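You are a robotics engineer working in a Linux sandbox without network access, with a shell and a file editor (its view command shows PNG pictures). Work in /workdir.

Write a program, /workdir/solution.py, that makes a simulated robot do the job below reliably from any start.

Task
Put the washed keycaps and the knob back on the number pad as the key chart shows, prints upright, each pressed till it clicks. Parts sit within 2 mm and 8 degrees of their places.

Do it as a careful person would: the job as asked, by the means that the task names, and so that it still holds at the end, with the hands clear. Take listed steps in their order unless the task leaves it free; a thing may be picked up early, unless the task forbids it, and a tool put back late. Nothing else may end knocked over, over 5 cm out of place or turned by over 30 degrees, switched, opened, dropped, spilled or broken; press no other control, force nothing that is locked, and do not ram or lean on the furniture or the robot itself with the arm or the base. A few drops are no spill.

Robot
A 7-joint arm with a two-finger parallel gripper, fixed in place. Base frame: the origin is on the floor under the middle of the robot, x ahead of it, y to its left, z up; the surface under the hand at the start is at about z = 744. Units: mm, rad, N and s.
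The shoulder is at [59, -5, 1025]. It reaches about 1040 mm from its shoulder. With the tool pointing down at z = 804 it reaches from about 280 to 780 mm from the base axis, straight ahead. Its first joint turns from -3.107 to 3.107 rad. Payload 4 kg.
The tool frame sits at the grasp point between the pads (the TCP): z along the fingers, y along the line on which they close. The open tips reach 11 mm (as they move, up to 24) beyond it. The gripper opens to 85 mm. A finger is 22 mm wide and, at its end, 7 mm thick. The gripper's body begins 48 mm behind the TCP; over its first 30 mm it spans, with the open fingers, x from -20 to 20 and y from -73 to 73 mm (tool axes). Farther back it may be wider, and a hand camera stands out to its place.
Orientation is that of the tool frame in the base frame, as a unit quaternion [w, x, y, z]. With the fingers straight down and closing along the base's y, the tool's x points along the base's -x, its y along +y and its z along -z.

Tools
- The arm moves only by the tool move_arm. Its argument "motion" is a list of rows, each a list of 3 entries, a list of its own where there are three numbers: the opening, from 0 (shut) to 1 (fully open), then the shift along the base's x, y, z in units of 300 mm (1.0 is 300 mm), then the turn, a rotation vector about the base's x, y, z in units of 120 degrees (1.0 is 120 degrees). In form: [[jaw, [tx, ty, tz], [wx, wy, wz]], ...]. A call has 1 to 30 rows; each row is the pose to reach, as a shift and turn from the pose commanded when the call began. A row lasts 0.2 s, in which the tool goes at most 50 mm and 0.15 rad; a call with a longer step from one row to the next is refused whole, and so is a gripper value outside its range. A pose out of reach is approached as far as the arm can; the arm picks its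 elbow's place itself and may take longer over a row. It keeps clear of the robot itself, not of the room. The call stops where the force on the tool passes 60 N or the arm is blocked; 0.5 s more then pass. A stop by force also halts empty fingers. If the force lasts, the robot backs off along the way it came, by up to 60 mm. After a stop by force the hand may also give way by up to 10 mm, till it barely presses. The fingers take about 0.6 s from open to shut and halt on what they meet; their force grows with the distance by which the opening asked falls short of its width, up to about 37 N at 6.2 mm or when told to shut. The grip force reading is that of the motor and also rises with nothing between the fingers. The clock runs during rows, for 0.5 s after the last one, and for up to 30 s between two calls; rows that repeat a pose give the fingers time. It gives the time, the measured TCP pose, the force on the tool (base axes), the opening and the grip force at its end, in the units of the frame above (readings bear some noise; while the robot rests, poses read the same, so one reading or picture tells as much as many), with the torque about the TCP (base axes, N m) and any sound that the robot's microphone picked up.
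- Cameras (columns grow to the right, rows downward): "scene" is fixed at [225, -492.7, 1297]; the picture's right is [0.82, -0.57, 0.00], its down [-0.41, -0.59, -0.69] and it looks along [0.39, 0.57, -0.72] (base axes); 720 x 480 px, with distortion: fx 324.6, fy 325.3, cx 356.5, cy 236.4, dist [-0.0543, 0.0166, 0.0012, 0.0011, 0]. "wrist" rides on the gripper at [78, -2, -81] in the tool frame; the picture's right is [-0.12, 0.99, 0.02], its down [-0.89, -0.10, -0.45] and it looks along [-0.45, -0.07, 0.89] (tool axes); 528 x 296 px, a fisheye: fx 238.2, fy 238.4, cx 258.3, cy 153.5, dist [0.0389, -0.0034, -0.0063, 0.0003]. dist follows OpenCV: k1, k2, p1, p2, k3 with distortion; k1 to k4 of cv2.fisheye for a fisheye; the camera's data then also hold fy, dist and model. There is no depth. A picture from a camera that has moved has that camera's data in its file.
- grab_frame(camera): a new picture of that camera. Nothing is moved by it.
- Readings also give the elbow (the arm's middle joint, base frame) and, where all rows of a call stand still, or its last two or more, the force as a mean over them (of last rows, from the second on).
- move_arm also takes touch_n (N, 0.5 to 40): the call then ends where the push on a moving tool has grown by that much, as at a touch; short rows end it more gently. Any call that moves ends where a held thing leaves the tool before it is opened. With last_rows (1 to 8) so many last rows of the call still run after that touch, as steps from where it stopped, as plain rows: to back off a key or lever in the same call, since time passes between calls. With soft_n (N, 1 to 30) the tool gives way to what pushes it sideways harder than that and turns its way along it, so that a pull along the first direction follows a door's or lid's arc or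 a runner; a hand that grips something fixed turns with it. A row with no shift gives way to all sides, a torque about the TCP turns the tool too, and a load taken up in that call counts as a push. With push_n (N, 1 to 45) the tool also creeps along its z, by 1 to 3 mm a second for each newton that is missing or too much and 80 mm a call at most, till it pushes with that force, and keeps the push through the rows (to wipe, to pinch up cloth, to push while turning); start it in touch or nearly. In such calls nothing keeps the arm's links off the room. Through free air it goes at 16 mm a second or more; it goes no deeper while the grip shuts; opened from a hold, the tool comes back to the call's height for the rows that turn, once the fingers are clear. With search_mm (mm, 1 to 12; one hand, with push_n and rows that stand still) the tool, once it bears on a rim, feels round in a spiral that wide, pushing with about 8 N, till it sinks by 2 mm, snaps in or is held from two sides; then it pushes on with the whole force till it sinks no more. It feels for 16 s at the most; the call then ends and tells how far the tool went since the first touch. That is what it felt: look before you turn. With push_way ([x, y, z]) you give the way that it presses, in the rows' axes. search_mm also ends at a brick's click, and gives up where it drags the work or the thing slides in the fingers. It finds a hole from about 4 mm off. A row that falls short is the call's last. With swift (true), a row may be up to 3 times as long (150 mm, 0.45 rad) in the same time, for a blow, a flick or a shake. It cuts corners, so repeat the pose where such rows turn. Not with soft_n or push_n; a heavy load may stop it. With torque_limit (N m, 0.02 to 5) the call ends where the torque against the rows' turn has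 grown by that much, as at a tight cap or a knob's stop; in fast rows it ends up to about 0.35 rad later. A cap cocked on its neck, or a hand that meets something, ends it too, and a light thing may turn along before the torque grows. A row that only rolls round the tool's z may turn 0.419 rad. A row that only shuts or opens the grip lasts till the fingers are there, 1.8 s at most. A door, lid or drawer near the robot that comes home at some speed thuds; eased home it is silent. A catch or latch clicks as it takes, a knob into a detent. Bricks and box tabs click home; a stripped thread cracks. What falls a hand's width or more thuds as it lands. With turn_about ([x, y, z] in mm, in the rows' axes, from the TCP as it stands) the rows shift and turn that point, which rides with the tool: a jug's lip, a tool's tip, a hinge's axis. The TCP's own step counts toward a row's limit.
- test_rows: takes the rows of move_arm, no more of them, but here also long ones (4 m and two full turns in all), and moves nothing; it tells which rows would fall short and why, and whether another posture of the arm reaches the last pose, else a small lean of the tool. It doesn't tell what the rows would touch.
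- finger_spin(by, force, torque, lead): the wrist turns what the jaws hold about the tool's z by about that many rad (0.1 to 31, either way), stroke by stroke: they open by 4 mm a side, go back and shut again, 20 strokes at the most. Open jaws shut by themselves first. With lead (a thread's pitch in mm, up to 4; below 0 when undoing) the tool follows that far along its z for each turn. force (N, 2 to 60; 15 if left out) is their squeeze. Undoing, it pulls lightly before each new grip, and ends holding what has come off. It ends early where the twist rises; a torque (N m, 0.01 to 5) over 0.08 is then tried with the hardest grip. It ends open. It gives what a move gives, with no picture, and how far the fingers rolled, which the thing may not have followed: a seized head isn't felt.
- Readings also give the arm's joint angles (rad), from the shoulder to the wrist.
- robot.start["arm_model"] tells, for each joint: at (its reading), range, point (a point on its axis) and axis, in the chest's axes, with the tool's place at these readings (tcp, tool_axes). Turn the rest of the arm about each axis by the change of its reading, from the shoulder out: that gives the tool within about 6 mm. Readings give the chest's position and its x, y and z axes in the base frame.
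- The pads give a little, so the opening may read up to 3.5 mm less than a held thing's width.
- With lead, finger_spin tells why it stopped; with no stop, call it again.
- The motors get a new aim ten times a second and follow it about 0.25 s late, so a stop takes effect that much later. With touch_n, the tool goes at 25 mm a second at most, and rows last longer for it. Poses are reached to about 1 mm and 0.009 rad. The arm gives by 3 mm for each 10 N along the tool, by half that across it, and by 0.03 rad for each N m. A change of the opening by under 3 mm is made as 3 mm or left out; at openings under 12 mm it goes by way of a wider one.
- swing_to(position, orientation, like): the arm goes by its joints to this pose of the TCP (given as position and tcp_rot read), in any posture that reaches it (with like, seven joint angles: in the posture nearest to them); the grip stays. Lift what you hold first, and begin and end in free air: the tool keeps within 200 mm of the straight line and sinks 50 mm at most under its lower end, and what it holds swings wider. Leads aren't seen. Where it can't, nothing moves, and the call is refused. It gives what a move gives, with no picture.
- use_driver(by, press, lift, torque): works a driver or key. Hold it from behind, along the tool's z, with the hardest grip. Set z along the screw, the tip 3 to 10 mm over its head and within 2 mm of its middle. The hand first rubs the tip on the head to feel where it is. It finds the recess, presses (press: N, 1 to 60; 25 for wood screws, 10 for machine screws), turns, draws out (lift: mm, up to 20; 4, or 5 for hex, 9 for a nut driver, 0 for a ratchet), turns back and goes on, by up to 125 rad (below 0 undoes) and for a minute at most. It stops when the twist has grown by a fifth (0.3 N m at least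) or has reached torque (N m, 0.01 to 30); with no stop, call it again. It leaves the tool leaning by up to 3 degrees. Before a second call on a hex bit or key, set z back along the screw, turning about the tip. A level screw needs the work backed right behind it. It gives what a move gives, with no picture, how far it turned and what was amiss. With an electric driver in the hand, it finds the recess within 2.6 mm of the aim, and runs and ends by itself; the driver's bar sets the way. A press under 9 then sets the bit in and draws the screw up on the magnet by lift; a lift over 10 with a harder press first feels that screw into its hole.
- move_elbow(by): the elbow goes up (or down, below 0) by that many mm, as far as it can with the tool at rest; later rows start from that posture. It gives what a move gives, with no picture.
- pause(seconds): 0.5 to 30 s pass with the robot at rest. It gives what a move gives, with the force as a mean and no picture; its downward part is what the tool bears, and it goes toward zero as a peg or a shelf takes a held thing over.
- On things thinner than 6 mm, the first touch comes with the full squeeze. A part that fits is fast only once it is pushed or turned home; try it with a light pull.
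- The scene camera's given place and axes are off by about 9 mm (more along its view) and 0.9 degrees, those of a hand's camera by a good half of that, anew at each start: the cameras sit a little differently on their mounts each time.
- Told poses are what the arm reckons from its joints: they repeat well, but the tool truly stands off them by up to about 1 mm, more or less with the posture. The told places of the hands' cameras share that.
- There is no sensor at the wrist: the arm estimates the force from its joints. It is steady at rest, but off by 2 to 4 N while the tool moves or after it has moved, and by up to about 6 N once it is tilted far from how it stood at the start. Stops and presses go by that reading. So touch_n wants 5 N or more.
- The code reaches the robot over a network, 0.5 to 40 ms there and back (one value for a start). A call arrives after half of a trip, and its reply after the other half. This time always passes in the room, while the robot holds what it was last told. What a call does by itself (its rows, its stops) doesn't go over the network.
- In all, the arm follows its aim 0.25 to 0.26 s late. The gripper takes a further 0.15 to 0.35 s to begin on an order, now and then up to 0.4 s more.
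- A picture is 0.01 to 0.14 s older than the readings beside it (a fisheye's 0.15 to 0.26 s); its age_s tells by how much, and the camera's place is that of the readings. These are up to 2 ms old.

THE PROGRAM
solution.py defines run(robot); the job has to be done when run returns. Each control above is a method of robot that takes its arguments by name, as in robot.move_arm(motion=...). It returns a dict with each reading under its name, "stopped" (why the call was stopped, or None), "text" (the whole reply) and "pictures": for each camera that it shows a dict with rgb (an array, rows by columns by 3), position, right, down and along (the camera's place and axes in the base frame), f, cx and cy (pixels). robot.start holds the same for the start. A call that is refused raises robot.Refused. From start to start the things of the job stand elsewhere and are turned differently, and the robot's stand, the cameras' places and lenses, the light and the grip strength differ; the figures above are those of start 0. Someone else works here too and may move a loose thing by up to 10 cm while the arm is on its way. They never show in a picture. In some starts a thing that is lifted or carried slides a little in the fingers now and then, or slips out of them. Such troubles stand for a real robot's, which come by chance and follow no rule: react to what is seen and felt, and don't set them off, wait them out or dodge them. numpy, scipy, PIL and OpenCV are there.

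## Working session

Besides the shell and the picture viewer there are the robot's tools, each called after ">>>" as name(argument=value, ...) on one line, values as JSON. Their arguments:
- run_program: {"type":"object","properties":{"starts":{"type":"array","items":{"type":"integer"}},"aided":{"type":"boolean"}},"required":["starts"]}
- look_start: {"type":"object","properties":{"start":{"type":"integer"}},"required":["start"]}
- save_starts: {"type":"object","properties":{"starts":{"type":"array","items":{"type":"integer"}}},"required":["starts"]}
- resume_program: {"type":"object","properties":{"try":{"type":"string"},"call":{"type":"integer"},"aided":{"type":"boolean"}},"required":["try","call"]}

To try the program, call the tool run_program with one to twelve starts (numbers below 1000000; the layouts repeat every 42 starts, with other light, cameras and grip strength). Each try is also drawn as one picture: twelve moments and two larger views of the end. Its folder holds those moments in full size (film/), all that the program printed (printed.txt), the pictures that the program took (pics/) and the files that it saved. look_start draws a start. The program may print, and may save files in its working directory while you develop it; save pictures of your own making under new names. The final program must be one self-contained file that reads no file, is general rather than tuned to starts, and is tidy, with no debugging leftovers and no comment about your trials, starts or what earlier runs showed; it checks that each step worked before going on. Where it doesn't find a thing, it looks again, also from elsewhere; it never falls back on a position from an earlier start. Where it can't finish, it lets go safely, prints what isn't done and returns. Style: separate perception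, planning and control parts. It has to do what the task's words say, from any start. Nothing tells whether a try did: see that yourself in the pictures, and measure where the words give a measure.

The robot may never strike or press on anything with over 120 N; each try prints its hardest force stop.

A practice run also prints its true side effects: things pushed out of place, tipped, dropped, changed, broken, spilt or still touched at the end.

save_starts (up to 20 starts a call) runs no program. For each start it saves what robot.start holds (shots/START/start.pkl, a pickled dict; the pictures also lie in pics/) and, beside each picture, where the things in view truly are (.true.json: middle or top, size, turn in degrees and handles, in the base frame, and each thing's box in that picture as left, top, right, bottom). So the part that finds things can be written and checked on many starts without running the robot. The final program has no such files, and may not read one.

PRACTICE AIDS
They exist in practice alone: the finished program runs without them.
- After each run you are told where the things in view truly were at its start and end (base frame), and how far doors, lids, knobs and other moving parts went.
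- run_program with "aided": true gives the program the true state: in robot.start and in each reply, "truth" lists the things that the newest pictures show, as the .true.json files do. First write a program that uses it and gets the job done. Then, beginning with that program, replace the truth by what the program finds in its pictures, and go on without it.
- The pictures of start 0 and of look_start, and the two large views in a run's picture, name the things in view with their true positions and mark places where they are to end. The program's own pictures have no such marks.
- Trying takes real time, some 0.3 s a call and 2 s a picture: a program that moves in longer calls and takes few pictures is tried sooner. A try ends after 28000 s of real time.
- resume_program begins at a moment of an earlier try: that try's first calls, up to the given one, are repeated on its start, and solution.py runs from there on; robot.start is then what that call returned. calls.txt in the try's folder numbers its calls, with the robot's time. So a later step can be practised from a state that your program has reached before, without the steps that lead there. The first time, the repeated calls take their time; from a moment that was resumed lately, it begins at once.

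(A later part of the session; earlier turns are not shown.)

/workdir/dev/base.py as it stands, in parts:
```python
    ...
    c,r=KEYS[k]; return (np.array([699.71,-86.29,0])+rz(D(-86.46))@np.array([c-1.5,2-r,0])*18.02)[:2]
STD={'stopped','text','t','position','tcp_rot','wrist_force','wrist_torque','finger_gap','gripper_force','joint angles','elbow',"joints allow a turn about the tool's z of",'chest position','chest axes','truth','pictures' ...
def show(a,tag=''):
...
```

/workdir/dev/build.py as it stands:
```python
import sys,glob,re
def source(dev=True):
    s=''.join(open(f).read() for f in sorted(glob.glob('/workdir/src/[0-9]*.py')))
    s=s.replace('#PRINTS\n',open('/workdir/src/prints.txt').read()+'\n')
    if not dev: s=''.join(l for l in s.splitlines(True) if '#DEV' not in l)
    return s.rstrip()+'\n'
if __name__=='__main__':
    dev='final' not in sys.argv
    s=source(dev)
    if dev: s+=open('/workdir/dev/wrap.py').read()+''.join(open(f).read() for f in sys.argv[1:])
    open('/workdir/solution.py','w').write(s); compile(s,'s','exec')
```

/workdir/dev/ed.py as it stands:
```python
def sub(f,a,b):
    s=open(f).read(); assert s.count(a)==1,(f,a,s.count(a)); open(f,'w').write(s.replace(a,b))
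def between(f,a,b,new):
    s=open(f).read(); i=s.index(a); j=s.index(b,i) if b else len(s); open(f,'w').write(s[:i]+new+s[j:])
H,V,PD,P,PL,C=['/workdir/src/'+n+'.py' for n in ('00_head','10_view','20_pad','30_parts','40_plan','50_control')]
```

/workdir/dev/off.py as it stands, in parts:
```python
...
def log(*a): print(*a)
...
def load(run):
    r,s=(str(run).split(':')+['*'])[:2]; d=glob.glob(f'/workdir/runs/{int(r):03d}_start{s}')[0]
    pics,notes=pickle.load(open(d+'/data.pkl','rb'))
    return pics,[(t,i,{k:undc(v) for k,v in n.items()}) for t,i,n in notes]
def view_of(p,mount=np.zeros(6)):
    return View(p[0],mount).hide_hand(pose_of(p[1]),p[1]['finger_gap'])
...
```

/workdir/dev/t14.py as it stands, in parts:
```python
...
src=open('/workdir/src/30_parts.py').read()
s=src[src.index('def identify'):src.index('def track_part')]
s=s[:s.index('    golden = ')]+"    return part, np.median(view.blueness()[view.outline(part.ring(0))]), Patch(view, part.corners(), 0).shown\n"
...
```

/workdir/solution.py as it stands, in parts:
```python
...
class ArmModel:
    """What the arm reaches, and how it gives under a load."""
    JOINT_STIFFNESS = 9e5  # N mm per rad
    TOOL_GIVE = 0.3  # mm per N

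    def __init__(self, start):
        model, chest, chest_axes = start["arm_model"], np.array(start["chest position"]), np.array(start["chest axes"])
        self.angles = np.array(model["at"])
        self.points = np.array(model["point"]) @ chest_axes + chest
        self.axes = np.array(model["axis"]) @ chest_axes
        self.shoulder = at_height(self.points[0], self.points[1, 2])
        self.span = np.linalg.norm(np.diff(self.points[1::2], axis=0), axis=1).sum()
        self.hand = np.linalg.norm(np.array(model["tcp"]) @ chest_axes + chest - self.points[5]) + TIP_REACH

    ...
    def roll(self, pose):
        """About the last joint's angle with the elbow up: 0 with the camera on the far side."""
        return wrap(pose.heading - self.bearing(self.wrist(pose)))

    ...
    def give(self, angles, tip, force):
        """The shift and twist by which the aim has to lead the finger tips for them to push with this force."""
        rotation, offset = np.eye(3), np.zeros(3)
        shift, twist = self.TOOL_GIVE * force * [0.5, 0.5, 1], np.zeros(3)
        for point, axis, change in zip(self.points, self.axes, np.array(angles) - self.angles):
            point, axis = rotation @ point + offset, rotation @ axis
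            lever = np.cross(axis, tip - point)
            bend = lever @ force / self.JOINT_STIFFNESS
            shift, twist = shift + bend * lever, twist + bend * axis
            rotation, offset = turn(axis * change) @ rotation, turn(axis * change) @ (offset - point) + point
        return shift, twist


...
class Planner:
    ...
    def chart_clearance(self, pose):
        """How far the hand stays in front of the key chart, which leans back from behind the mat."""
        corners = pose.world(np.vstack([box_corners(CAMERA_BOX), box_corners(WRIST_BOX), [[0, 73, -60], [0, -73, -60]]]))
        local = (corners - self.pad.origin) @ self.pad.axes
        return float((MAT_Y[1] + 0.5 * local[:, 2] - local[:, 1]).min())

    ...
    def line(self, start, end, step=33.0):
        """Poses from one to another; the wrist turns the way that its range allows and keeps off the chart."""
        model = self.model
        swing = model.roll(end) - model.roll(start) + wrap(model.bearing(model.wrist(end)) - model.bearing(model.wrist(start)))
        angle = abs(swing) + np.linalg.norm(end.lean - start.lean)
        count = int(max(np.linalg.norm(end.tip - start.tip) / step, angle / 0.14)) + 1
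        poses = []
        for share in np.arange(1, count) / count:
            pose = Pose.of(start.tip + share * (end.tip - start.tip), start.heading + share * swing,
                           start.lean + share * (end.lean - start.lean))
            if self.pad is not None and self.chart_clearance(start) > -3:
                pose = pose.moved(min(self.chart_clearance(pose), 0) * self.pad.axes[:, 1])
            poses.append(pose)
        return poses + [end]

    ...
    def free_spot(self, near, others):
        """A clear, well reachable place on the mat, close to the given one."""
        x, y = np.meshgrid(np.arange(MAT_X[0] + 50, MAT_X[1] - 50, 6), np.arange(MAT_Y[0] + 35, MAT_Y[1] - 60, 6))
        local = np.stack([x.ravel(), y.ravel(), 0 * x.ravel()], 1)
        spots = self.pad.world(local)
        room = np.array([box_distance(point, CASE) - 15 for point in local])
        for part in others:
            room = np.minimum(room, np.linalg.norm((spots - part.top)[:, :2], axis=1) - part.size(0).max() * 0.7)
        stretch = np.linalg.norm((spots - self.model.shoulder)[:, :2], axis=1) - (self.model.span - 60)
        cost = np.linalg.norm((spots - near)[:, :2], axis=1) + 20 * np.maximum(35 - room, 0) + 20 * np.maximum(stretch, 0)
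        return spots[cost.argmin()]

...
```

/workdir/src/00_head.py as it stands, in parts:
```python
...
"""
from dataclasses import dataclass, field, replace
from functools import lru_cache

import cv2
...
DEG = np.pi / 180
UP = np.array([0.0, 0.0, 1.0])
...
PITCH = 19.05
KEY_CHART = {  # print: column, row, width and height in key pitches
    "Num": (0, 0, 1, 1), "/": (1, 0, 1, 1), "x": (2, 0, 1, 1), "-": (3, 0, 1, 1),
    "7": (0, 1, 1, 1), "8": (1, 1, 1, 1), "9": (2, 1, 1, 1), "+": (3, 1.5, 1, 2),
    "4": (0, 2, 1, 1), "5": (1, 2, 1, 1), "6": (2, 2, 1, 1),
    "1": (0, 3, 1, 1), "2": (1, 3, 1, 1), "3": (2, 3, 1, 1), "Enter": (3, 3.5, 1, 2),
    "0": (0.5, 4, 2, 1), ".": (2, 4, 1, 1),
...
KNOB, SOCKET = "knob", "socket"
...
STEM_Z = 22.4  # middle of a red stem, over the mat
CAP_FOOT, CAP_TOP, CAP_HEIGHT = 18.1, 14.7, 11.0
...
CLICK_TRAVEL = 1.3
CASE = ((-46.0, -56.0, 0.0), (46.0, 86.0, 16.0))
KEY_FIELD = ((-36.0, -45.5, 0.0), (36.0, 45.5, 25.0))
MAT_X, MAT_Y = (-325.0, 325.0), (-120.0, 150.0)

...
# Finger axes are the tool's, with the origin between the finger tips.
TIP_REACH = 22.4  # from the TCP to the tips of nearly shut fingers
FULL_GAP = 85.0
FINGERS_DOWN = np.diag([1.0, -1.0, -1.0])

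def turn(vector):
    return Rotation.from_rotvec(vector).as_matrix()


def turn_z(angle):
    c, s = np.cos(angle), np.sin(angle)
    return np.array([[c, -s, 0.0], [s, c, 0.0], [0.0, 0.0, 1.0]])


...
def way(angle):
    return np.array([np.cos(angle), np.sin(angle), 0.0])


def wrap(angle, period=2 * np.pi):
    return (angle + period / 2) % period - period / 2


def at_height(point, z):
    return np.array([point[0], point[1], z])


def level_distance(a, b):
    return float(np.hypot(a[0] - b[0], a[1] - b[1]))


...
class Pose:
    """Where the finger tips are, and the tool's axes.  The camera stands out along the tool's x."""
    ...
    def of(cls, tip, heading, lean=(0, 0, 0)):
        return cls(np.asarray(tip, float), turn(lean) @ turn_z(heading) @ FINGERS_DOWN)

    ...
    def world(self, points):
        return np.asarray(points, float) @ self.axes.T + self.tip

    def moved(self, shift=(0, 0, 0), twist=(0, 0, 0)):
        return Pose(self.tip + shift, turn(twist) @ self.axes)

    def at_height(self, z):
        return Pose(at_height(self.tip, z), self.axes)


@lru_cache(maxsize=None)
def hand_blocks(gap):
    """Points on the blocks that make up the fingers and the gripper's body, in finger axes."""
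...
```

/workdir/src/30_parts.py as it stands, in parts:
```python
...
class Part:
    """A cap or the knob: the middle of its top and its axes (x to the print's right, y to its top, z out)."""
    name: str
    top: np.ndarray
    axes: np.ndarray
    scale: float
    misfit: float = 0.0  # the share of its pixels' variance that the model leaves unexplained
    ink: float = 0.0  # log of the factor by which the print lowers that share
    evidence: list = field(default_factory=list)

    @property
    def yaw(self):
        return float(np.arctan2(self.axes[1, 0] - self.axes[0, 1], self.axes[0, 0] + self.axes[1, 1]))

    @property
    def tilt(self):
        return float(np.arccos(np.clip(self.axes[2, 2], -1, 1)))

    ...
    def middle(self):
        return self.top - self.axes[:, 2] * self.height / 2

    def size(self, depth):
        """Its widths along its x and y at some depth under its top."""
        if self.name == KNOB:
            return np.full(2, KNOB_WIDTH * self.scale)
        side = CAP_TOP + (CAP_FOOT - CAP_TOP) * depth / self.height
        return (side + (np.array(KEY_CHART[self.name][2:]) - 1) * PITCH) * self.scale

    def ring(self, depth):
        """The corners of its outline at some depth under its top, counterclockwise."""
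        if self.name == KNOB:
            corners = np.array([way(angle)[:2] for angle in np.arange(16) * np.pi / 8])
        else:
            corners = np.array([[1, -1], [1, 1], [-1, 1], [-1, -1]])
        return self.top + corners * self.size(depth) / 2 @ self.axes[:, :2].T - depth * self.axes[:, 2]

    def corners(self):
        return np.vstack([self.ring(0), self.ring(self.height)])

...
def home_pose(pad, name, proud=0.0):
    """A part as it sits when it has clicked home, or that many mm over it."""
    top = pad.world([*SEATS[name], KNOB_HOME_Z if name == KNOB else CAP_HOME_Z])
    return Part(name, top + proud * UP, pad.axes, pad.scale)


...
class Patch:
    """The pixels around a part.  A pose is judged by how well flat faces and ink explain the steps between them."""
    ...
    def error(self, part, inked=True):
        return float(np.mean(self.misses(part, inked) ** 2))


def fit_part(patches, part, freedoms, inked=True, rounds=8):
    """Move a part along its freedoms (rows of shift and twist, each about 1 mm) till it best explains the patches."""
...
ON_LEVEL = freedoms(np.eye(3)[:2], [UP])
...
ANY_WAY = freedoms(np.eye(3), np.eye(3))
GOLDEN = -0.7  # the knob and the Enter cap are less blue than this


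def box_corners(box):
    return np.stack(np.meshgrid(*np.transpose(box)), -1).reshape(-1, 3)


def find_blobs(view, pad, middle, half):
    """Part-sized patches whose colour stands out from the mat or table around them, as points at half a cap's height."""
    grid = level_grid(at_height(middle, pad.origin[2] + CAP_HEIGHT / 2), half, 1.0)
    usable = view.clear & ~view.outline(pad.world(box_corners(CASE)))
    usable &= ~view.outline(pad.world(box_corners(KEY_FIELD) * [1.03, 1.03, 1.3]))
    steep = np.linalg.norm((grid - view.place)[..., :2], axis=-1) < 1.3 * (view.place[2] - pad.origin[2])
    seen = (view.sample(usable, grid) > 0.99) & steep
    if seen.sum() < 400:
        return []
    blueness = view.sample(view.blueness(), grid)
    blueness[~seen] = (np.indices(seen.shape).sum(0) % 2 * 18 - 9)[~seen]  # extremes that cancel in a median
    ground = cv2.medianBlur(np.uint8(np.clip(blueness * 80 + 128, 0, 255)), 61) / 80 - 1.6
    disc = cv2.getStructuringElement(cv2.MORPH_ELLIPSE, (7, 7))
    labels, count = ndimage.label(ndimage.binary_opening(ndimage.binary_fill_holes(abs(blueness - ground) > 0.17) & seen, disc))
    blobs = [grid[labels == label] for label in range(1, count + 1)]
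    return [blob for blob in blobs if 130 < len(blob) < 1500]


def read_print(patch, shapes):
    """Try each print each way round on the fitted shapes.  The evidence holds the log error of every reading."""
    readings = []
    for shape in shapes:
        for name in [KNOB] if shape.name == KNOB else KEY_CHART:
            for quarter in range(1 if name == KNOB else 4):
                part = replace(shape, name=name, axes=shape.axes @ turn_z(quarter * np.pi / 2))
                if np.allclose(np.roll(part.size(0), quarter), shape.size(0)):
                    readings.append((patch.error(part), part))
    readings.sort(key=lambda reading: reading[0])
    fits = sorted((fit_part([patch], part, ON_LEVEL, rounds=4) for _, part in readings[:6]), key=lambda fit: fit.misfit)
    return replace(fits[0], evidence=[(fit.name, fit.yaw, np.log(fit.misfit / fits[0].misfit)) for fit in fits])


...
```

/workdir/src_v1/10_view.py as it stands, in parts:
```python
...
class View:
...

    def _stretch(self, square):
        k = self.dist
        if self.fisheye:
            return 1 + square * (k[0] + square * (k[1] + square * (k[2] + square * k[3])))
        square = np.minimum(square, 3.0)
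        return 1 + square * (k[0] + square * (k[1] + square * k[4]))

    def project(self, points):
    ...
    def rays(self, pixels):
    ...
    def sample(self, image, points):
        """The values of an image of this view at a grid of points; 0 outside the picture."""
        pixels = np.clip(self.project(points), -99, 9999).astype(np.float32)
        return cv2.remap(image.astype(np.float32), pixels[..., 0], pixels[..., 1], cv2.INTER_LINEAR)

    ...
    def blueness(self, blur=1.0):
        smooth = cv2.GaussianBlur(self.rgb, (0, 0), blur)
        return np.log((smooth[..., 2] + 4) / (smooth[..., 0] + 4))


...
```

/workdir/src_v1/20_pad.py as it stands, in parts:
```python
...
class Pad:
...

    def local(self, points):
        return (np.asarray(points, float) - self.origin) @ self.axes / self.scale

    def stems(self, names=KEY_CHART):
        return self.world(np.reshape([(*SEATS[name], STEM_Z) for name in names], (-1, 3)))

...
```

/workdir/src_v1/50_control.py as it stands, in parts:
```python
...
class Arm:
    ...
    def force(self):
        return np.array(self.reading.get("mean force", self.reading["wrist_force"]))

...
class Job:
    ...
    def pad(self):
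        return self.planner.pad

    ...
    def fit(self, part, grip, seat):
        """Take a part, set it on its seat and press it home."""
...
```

```bash
cd /workdir && export OMP_NUM_THREADS=1 && cat > /tmp/e.py <<'EOF'
exec(open('/workdir/dev/ed.py').read())
sub(H,"TIP_REACH = 22.4","TIP_REACH = 24.0")
sub(H,"from dataclasses import dataclass, field, replace\nfrom functools import lru_cache\n","from dataclasses import dataclass, replace\nfrom functools import lru_cache\nfrom itertools import product\n")
between(H,"@lru_cache(maxsize=None)\ndef hand_blocks",None,'''def box_corners(box):
    return np.stack(np.meshgrid(*np.transpose(box)), -1).reshape(-1, 3)


def drawn_back(gap):
    """How far the finger tips draw back at an opening."""
    return 57.5 - np.sqrt(57.5 ** 2 - (gap / 2 - 5.5) ** 2)


@lru_cache(maxsize=None)
def hand_blocks(gap):
    """Points on the blocks that make up the fingers and the gripper's body, in finger axes."""
    def block(step, *spans):
        ticks = [np.linspace(low, high, 2 + int((high - low) / step)) for low, high in spans]
        return np.stack(np.meshgrid(*ticks), -1).reshape(-1, 3)

    inner = gap / 2
    finger = [block(4, (-FINGER_HALF, FINGER_HALF), (inner, inner + 7.5), (-38, 0)),
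              block(6, (-8, 8), (inner + 7, inner + 15), (-38, -16)),
              block(8, (-20, 20), (inner + 1, inner + 34), (-60, -38)),
              block(12, (-20, 20), (0, 73), (-84, -62))]
    return [points * [1, side, 1] - drawn_back(gap) * UP for points in finger for side in (1, -1)]


''')
sub(H,"FULL_GAP = 85.0\n","FULL_GAP, FINGER_HALF = 85.0, 11.0\n")
sub(H,'''    def moved(self, shift=(0, 0, 0), twist=(0, 0, 0)):
        return Pose(''','''    def local(self, points):
        return (np.asarray(points, float) - self.tip) @ self.axes

    def moved(self, shift=(0, 0, 0), twist=(0, 0, 0)):
        return Pose(''')
sub(P,"    evidence: list = field(default_factory=list)\n","    lead: float = 1.0  # log of the factor by which the next best reading is worse\n")
between(P,"def box_corners","def find_blobs","")
between(P,"def read_print","def track_part",'''def read_print(patches, shapes, moves):
    """Try each print each way round on the fitted shapes, and return the best reading."""
    readings = []
    for shape, name, quarter in product(shapes, KEY_CHART, range(4)):
        part = replace(shape, name=name, axes=shape.axes @ turn_z(quarter * np.pi / 2))
        if np.allclose(np.roll(part.size(0), quarter), shape.size(0)):
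            readings.append(part)
    readings.sort(key=lambda part: sum(patch.error(part) for patch in patches))
    fits = sorted((fit_part(patches, part, moves, rounds=4) for part in readings[:6]), key=lambda fit: fit.misfit)
    return replace(fits[0], lead=float(np.log(fits[1].misfit / fits[0].misfit)))


def identify(view, blob, pad):
    """The upright part that explains a blob; None if none does or the view cuts it off."""
    def fitted(name, yaws):
        part = Part(name, blob.mean(0), np.eye(3), pad.scale)
        part.top[2] = pad.origin[2] + part.height
        fits = [fit_part([patch], part.moved(twist=yaw * UP), ON_LEVEL, inked=False) for yaw in yaws]
        return min(fits, key=lambda fit: fit.misfit)

    patch = Patch(view, blob, 3.0)
    spread, directions = np.linalg.eigh(np.cov(blob[:, :2].T))
    shapes = [fitted("5", np.array([0, 30, 60]) * DEG)] if spread[1] < 75 else []
    if spread[1] > 50:
        shapes.append(fitted("0", [np.arctan2(directions[1, 1], directions[0, 1])]))
    part = read_print([patch], shapes, ON_LEVEL)
    if part.ink < LEGIBLE:
        if spread[1] > 75 or np.percentile(view.sample(view.blueness(), blob[None]), 25) > GOLDEN:
            return None
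        part = fitted(KNOB, [0])
    return part if part.misfit < 0.5 and Patch(view, part.corners(), 0).shown > 0.93 else None


def parts_of(view, blob, pad):
    """The parts in a blob: one, or one at either end if two lie side by side."""
    parts = [identify(view, blob, pad)]
    if parts[0] is None:
        blob = blob[np.argsort(blob[:, :2] @ np.linalg.eigh(np.cov(blob[:, :2].T))[1][:, 1])]
        ends = [end[:area] for area in (300, 620) for end in (blob, blob[::-1]) if len(blob) > area + 200]
        parts = [identify(view, end, pad) for end in ends]
    return [part for part in parts if part is not None]


''')
sub(P,"GOLDEN = -0.7  # the knob and the Enter cap are less blue than this\n","GOLDEN = -0.75  # the knob is less blue than this\nLEGIBLE = 0.28  # the least `ink` of a real print\n")
sub(P,'''        side = CAP_TOP + (CAP_FOOT - CAP_TOP) * depth / self.height
''','''        side = CAP_TOP + (CAP_FOOT - CAP_TOP) * np.clip(depth / self.height, 0, 1)
''')
sub(P,'''    def moved(self, shift=(0, 0, 0), twist=(0, 0, 0)):
        return replace(self, top''','''    def distance(self, points):
        """How near these points come to it; below 0 if one is inside."""
        local = (points - self.top) @ self.axes
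        half = np.broadcast_to(self.size(-local[:, 2:]) / 2, (len(local), 2))
        return least_distance(np.c_[abs(local[:, :2]) - half, abs(local[:, 2] + self.height / 2) - self.height / 2])

    def moved(self, shift=(0, 0, 0), twist=(0, 0, 0)):
        return replace(self, top''')
sub(H,"def drawn_back(gap):",'''def least_distance(beyond):
    """The least distance of points from a box, given how far each is beyond its faces along each axis."""
    return float((np.linalg.norm(np.maximum(beyond, 0), axis=-1) + np.minimum(beyond.max(-1), 0)).min())


def box_distance(points, box):
    return least_distance(np.maximum(np.array(box[0]) - points, points - np.array(box[1])))


def drawn_back(gap):''')
EOF
python3 /tmp/e.py
cat > src/40_plan.py <<'EOF'
# ======================================================================================================
# Planning
# ======================================================================================================

# Every other row goes first, so that the fingers have room beside most caps.
ORDER = ["-", "+", "Enter", "x", "/", "Num", "6", "5", "4", ".", "0", "7", "8", "9", "1", "2", "3", KNOB]
TRAVEL_HEIGHT, CARRY_HEIGHT = 49.0, 28.0  # of the finger tips: anywhere, and with a part over the open mat
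ROLL_LIMIT, LEAN_LIMIT = 160 * DEG, 52 * DEG
SPARE_GAP, RELEASE_GAP = 8.0, 5.5
EDGE_DEPTH = 2.4  # of a grip on a cap's top edge, with which it fits in between others
CAMERA_BOX = ((55.0, -28.0, -140.0), (112.0, 28.0, -85.0))
WRIST_BOX = ((-65.0, -50.0, -330.0), (90.0, 50.0, -130.0))
HAND_CORNERS = np.vstack([box_corners(CAMERA_BOX), box_corners(WRIST_BOX), [[0, 73, -60], [0, -73, -60]]])


@dataclass
class Grip:
    """A hold on a part: the part in finger axes, its width between the pads, and how much of its side they cover."""
    held: Part
    width: float
    cover: float

    @classmethod
    def on(cls, part, side, pitch, reach, aside):
        """The camera stands at the angle `side` about the part's z and the hand leans about the closing line by
        `pitch`.  The tips go `reach` mm past the part's middle and stand `aside` mm towards the camera."""
        axes = turn_z(side) @ turn([0, -pitch, 0]) @ FINGERS_DOWN
        top = axes[2] * part.height / 2 - [aside, 0, reach]
        depths = np.linspace(0, part.height, 23)[:, None]
        sizes = np.broadcast_to(part.size(depths), (len(depths), 2)).T
        lengths, widths = sizes[::-1] if round(side / (np.pi / 2)) % 2 else sizes
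        along = np.outer(lengths, np.linspace(-0.5, 0.5, 11))
        points = top - depths[..., None] * axes[2] + along[..., None] * (way(side) @ axes)
        covered = (abs(points[..., 0]) < FINGER_HALF) & (points[..., 2] < 0.01)
        width = widths[covered.any(1)].max(initial=widths[0])
        cover = covered.mean() * max(lengths[-1] / (2 * FINGER_HALF), 1)
        return cls(replace(part, top=top - drawn_back(width) * UP, axes=axes.T), width, cover)

    def pose(self, part):
        axes = part.axes @ self.held.axes.T
        return Pose(part.top - axes @ self.held.top, axes)


def grips_on(part, pitches, reaches, asides):
    """The grips with these figures that come more or less from above."""
    sides = np.arange(0, 360, 45 if part.name == KNOB else 90) * DEG
    grips = []
    for side, pitch in product(sides, np.array(pitches) * DEG):
        axes = Grip.on(part, side, pitch, 0, 0).pose(part).axes
        if -axes[2, 2] > np.cos(LEAN_LIMIT) and abs(axes[2, 1]) < 0.45:
            grips += [Grip.on(part, side, pitch, *place) for place in product(reaches, asides)]
    return grips


@dataclass
class Move:
    """Take a part with a grip and set it down as `end`, which is on its stem if `seats` is set."""
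    grip: Grip
    end: Part
    seats: bool = False


class ArmModel:
    """What the arm reaches, and how it gives under a load."""
    JOINT_STIFFNESS = 9e5  # N mm per rad
    TOOL_GIVE = 0.3  # mm per N

    def __init__(self, start):
        model, chest, chest_axes = start["arm_model"], np.array(start["chest position"]), np.array(start["chest axes"])
        self.angles = np.array(model["at"])
        self.points = np.array(model["point"]) @ chest_axes + chest
        self.axes = np.array(model["axis"]) @ chest_axes
        self.shoulder = at_height(self.points[0], self.points[1, 2])
        self.span = np.linalg.norm(np.diff(self.points[1::2], axis=0), axis=1).sum()
        self.hand = np.linalg.norm(np.array(model["tcp"]) @ chest_axes + chest - self.points[5]) + TIP_REACH

    def wrist(self, pose):
        return pose.tip - self.hand * pose.axes[:, 2]

    def bearing(self, point):
        return float(np.arctan2(point[1] - self.shoulder[1], point[0] - self.shoulder[0]))

    def roll(self, pose):
        """About the last joint's angle with the elbow up: 0 with the camera on the far side."""
        return wrap(pose.heading - self.bearing(self.wrist(pose)))

    def reaches(self, pose):
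        return np.linalg.norm(self.wrist(pose) - self.shoulder) < self.span - 6 and abs(self.roll(pose)) < ROLL_LIMIT

    def give(self, angles, tip, force):
        """The shift and twist by which the aim has to lead the finger tips for them to push with this force."""
        rotation, offset = np.eye(3), np.zeros(3)
        shift, twist = self.TOOL_GIVE * force * [0.5, 0.5, 1], np.zeros(3)
        for point, axis, change in zip(self.points, self.axes, np.array(angles) - self.angles):
            point, axis = rotation @ point + offset, rotation @ axis
            lever = np.cross(axis, tip - point)
            bend = lever @ force / self.JOINT_STIFFNESS
            shift, twist = shift + bend * lever, twist + bend * axis
            rotation, offset = turn(axis * change) @ rotation, turn(axis * change) @ (offset - point) + point
        return shift, twist


class Planner:
    """Chooses viewpoints, grips and ways from what is known of the pad and the parts."""

    def __init__(self, model, camera):
        self.model = model
        self.camera = camera  # a view of the hand camera in finger axes
        self.pad = None
        self.loose = []
        self.seated = []

    # ---- room ----

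    @property
    def travel_z(self):
        return max([self.pad.world(TRAVEL_HEIGHT * UP)[2]] + [part.middle[2] + 11 + 9 * np.sin(part.tilt) for part in self.loose])

    def raised(self, pose):
        return pose.at_height(max(self.travel_z, pose.tip[2]))

    def others(self, part):
        return [other for other in self.loose if other is not part] + [home_pose(self.pad, name) for name in self.seated]

    def chart_clearance(self, pose):
        """How far the hand stays in front of the key chart, which leans back from behind the mat."""
        local = (pose.world(HAND_CORNERS) - self.pad.origin) @ self.pad.axes
        return float((MAT_Y[1] + 0.5 * local[:, 2] - local[:, 1]).min())

    def clearance(self, pose, gap, parts):
        """The least distance from the hand to the mat, the pad and these parts."""
        points = pose.world(np.vstack(hand_blocks(round(gap)) + [HAND_CORNERS]))
        points = points[points[:, 2] < max(self.travel_z, pose.tip[2] + 5)]
        return min([points[:, 2].min() - self.pad.origin[2]]
                   + [box_distance(self.pad.local(points), box) for box in PAD_BOXES]
                   + [part.distance(points) for part in parts if level_distance(part.top, pose.tip) < 120])

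    def possible(self, pose):
        return self.model.reaches(pose) and self.model.reaches(self.raised(pose)) and self.chart_clearance(pose) > 0

    def free_spot(self, near, others, room=35.0):
        """A clear, well reachable place on the mat, close to the given one."""
        x, y = np.meshgrid(np.arange(MAT_X[0] + 50, MAT_X[1] - 50, 6), np.arange(MAT_Y[0] + 35, MAT_Y[1] - 60, 6))
        local = np.stack([x.ravel(), y.ravel(), 0 * x.ravel()], 1)
        spots = self.pad.world(local)
        free = np.array([box_distance(point, CASE) - 15 for point in local])
        for part in others:
            free = np.minimum(free, np.linalg.norm((spots - part.top)[:, :2], axis=1) - part.size(0).max() * 0.7)
        stretch = np.linalg.norm((spots - self.model.shoulder)[:, :2], axis=1) - (self.model.span - 60)
        cost = np.linalg.norm((spots - near)[:, :2], axis=1) + 20 * (np.maximum(room - free, 0) + np.maximum(stretch, 0))
        return spots[cost.argmin()]

    # ---- ways and viewpoints ----

    def line(self, start, end, step=33.0):
        """Poses from one to another; the wrist turns the way that its range allows and keeps off the chart."""
        model = self.model
        swing = model.roll(end) - model.roll(start) + wrap(model.bearing(model.wrist(end)) - model.bearing(model.wrist(start)))
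        angle = abs(swing) + np.linalg.norm(end.lean - start.lean)
        count = int(max(np.linalg.norm(end.tip - start.tip) / step, angle / 0.14)) + 1
        poses = []
        for share in np.arange(1, count) / count:
            pose = Pose.of(start.tip + share * (end.tip - start.tip), start.heading + share * swing,
                           start.lean + share * (end.lean - start.lean))
            if self.pad is not None and self.chart_clearance(start) > -3:
                pose = pose.moved(min(self.chart_clearance(pose), 0) * self.pad.axes[:, 1])
            poses.append(pose)
        return poses + [end]

    def route(self, start, end, laden=False):
        """Up, across and down.  A part is carried low where there is nothing high, so that it can't fall far."""
        def lifted(pose):
            low = laden and box_distance(self.pad.local(pose.tip) * [1, 1, 0], CASE) > 55 and pose.axes[2, 2] < -0.95
            return pose.at_height(max(self.pad.origin[2] + CARRY_HEIGHT, pose.tip[2])) if low else self.raised(pose)

        over_start, over_end = lifted(start), lifted(end)
        rise = self.line(start, over_start, 15) if over_start.tip[2] > start.tip[2] + 1 else []
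        fall = self.line(over_end, end, 12) if over_end.tip[2] > end.tip[2] else []
        if not laden:
            return rise + self.line(over_start, over_end) + fall
        across = self.line(*(pose.at_height(self.pad.origin[2] + CARRY_HEIGHT) for pose in (start, end)), 26)
        return rise + [over_start] + [lifted(pose) for pose in across] + [over_end] + fall

    def viewpoint(self, target, heading, height=0.0, lean=0.0, pixel=(0, 55)):
        """A pose near this heading that shows the target at a pixel, counted from the middle of the picture's top."""
        sight = self.camera.rays(np.add(pixel, [self.camera.middle[0], 0]))
        z = max(self.pad.origin[2] + height, self.travel_z)
        outward = np.cross(way(self.model.bearing(target)), UP)
        options = product(range(-180, 180, 15), (0, 8, 16, 24, 32))
        for swing, extra in sorted(options, key=lambda option: abs(option[0]) + 4 * option[1]):
            pose = Pose.of(target, heading + swing * DEG, (lean + extra * DEG) * outward)
            pose, ray = pose.moved(-pose.axes @ self.camera.place), pose.axes @ sight
            pose = pose.moved((z - pose.tip[2]) / ray[2] * ray)
            if self.possible(pose):
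                return pose
        return None

    # ---- moves ----

    def options(self, part, grips, ends, now):
        """The moves with these grips and ends that the arm can make, the best first."""
        options = []
        for grip in grips:
            take = grip.pose(part)
            for end in ends if self.possible(take) else []:
                put = grip.pose(end)
                if -put.axes[2, 2] > np.cos(LEAN_LIMIT) and self.possible(put):
                    rolls = np.array([self.model.roll(pose) for pose in (now, take, put)])
                    cost = (0.2 * abs(np.diff(rolls)).sum() + 2 * np.maximum(abs(rolls[1:]) - 2.3, 0).sum()
                            + 12 * max(np.linalg.norm(take.lean), np.linalg.norm(put.lean))
                            + 0.1 * abs(grip.held.middle[0]) + 0.1 * grip.width - 8 * grip.cover)
                    options.append((cost, Move(grip, end)))
        return [move for _, move in sorted(options, key=lambda option: option[0])]

    def first_with_room(self, part, moves, to_take=1.5, to_put=1.0):
        others = self.others(part)
        for move in moves:
            grip = move.grip
            if (self.clearance(grip.pose(move.end), grip.width + RELEASE_GAP, others) > to_put
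                    and self.clearance(grip.pose(part), grip.width + SPARE_GAP, others) > to_take):
                return move
        return None

    def perches(self, name):
        """The places beside a cap's seat where it can stand on seated caps, turned as it has to be."""
        home = home_pose(self.pad, name)
        seated = [home_pose(self.pad, other) for other in self.seated if other != KNOB]
        places = [home.moved(self.pad.axes @ way(angle * DEG) * PITCH * self.pad.scale) for angle in (0, 90, 180, 270)]
        return [place.moved(home.height * UP) for place in places
                if all(any(cap.distance(corner[None]) < 1 for cap in seated) for corner in place.ring(0))]

    def next_move(self, part, now):
        """A part goes to its stem in a firm grip if the fingers have room there.  Else it is stood on a neighbour
        and taken anew by its top edge.  If it lies awkwardly, it first goes to a handier place on the mat."""
        seat, others, round_part = home_pose(self.pad, part.name, CLICK_TRAVEL), self.others(part), part.name == KNOB
        spins = np.arange(0, 360, 45) * DEG
        reaches, asides = np.array([0.2, 0.1, 0.0]) * part.height, [0] if round_part else [0, -3, 3]
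        firm = grips_on(part, (0, 4, 8, 12), reaches, asides) if part.tilt < 3 * DEG else []
        perches = self.perches(part.name)
        if any(self.clearance(grip.pose(seat), grip.width + RELEASE_GAP, others) > 1 for grip in grips_on(seat, [0], reaches, asides)):
            seats = [seat.moved(twist=spin * UP) for spin in spins] if round_part else [seat]
            move = self.first_with_room(part, self.options(part, firm, seats, now))
            move = move and replace(move, seats=True)
        elif firm and any(np.linalg.norm(perch.top - part.top) < 6 for perch in perches):
            by_edge = grips_on(part, [0], [EDGE_DEPTH - part.height / 2], [0])
            over_seat = home_pose(self.pad, part.name, EDGE_DEPTH + 0.5)
            move = self.first_with_room(part, self.options(part, by_edge, [over_seat], now), to_put=0.0)
            move = move and replace(move, seats=True)
        else:
            inmost = sorted(perches, key=lambda perch: level_distance(perch.top, self.pad.origin))[:1]
            move = self.first_with_room(part, self.options(part, firm, inmost, now))
        return move or self.handier_move(part, now)

    def handier_move(self, part, now):
        spot = self.free_spot(part.top, self.others(part))
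        ends = [replace(part, top=spot + part.height * UP, axes=turn_z(yaw * DEG)) for yaw in range(0, 360, 90)]
        grips = grips_on(part, range(-48, 49, 6), np.array([0.2, 0.0, -0.15, -0.28]) * part.height, (0, -4, 4, -8, 8))
        moves = self.options(part, grips, ends, now)
        return self.first_with_room(part, moves) or self.first_with_room(part, moves, to_take=-1.5)


EOF
python3 - <<'EOF'
exec(open('/workdir/dev/ed.py').read())
sub(H,"MAT_X, MAT_Y =","""BRACKETS = ((-51.0, -61.0, 0.0), (51.0, 91.0, 9.0))
SHAFT = ((22.0, 65.0, 0.0), (30.0, 73.0, 28.0))
PAD_BOXES = (BRACKETS, CASE, KEY_FIELD, SHAFT)
MAT_X, MAT_Y =""")
sub(V,'''    def _stretch(self''','''    def in_axes_of(self, pose):
        self.place, self.axes = pose.local(self.place), pose.axes.T @ self.axes
        return self

    def _stretch(self''')
EOF
cat > /tmp/t.py <<'EOF'
exec(open('/workdir/dev/off.py').read())
for run in '10:0 11:2 11:3 11:8 11:26'.split():
  pics,notes=load(run); pad=notes[0][2]['pad']; mount=notes[0][2]['mount']
  print(run,pad.scale,[ (view_of(pics[i],mount).project(pad.world(STEM_Z*UP))-[pics[i][0]['cx'],0]).round().tolist() for i in range(1,11)])
  v=view_of(pics[13],mount); print('  survey',[ (v.project(pad.world([np.sign(pad.local(v.place)[0])*100,y,0]))-[258,0]).round().tolist() for y in (-120,0,150)])
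EOF
python3 /tmp/t.py
```

```text
10:0 0.9494821102178744 [[18.0, 131.0], [14.0, 107.0], [17.0, 102.0], [159.0, 86.0], [111.0, 104.0], [-65.0, 123.0], [-121.0, 117.0], [21.0, 101.0], [26.0, 129.0], [28.0, 103.0]]
  survey [[141.0, 95.0], [19.0, 103.0], [-130.0, 125.0]]
11:2 0.9687137453472213 [[9.0, 104.0], [17.0, 69.0], [23.0, 57.0], [189.0, 77.0], [134.0, 78.0], [-95.0, 57.0], [-158.0, 41.0], [13.0, 50.0], [7.0, 98.0], [17.0, 58.0]]
  survey [[173.0, 84.0], [27.0, 61.0], [-155.0, 57.0]]
11:3 1.0006496532943767 [[-5.0, 115.0], [-8.0, 86.0], [-5.0, 82.0], [146.0, 76.0], [91.0, 87.0], [-95.0, 91.0], [-147.0, 81.0], [-1.0, 80.0], [-5.0, 113.0], [-4.0, 83.0]]
  survey [[128.0, 89.0], [-10.0, 85.0], [-170.0, 96.0]]
11:8 0.9380822700303288 [[8.0, 118.0], [12.0, 90.0], [11.0, 86.0], [-127.0, 94.0], [-74.0, 105.0], [102.0, 98.0], [150.0, 85.0], [11.0, 94.0], [3.0, 125.0], [6.0, 102.0]]
  survey [[-91.0, 102.0], [29.0, 93.0], [174.0, 94.0]]
11:26 0.9732728348614363 [[9.0, 151.0], [13.0, 116.0], [12.0, 100.0], [157.0, 108.0], [101.0, 119.0], [-93.0, 103.0], [-145.0, 89.0], [-3.0, 102.0], [-1.0, 153.0], [-3.0, 118.0]]
  survey [[162.0, 123.0], [28.0, 110.0], [-132.0, 104.0]]
```

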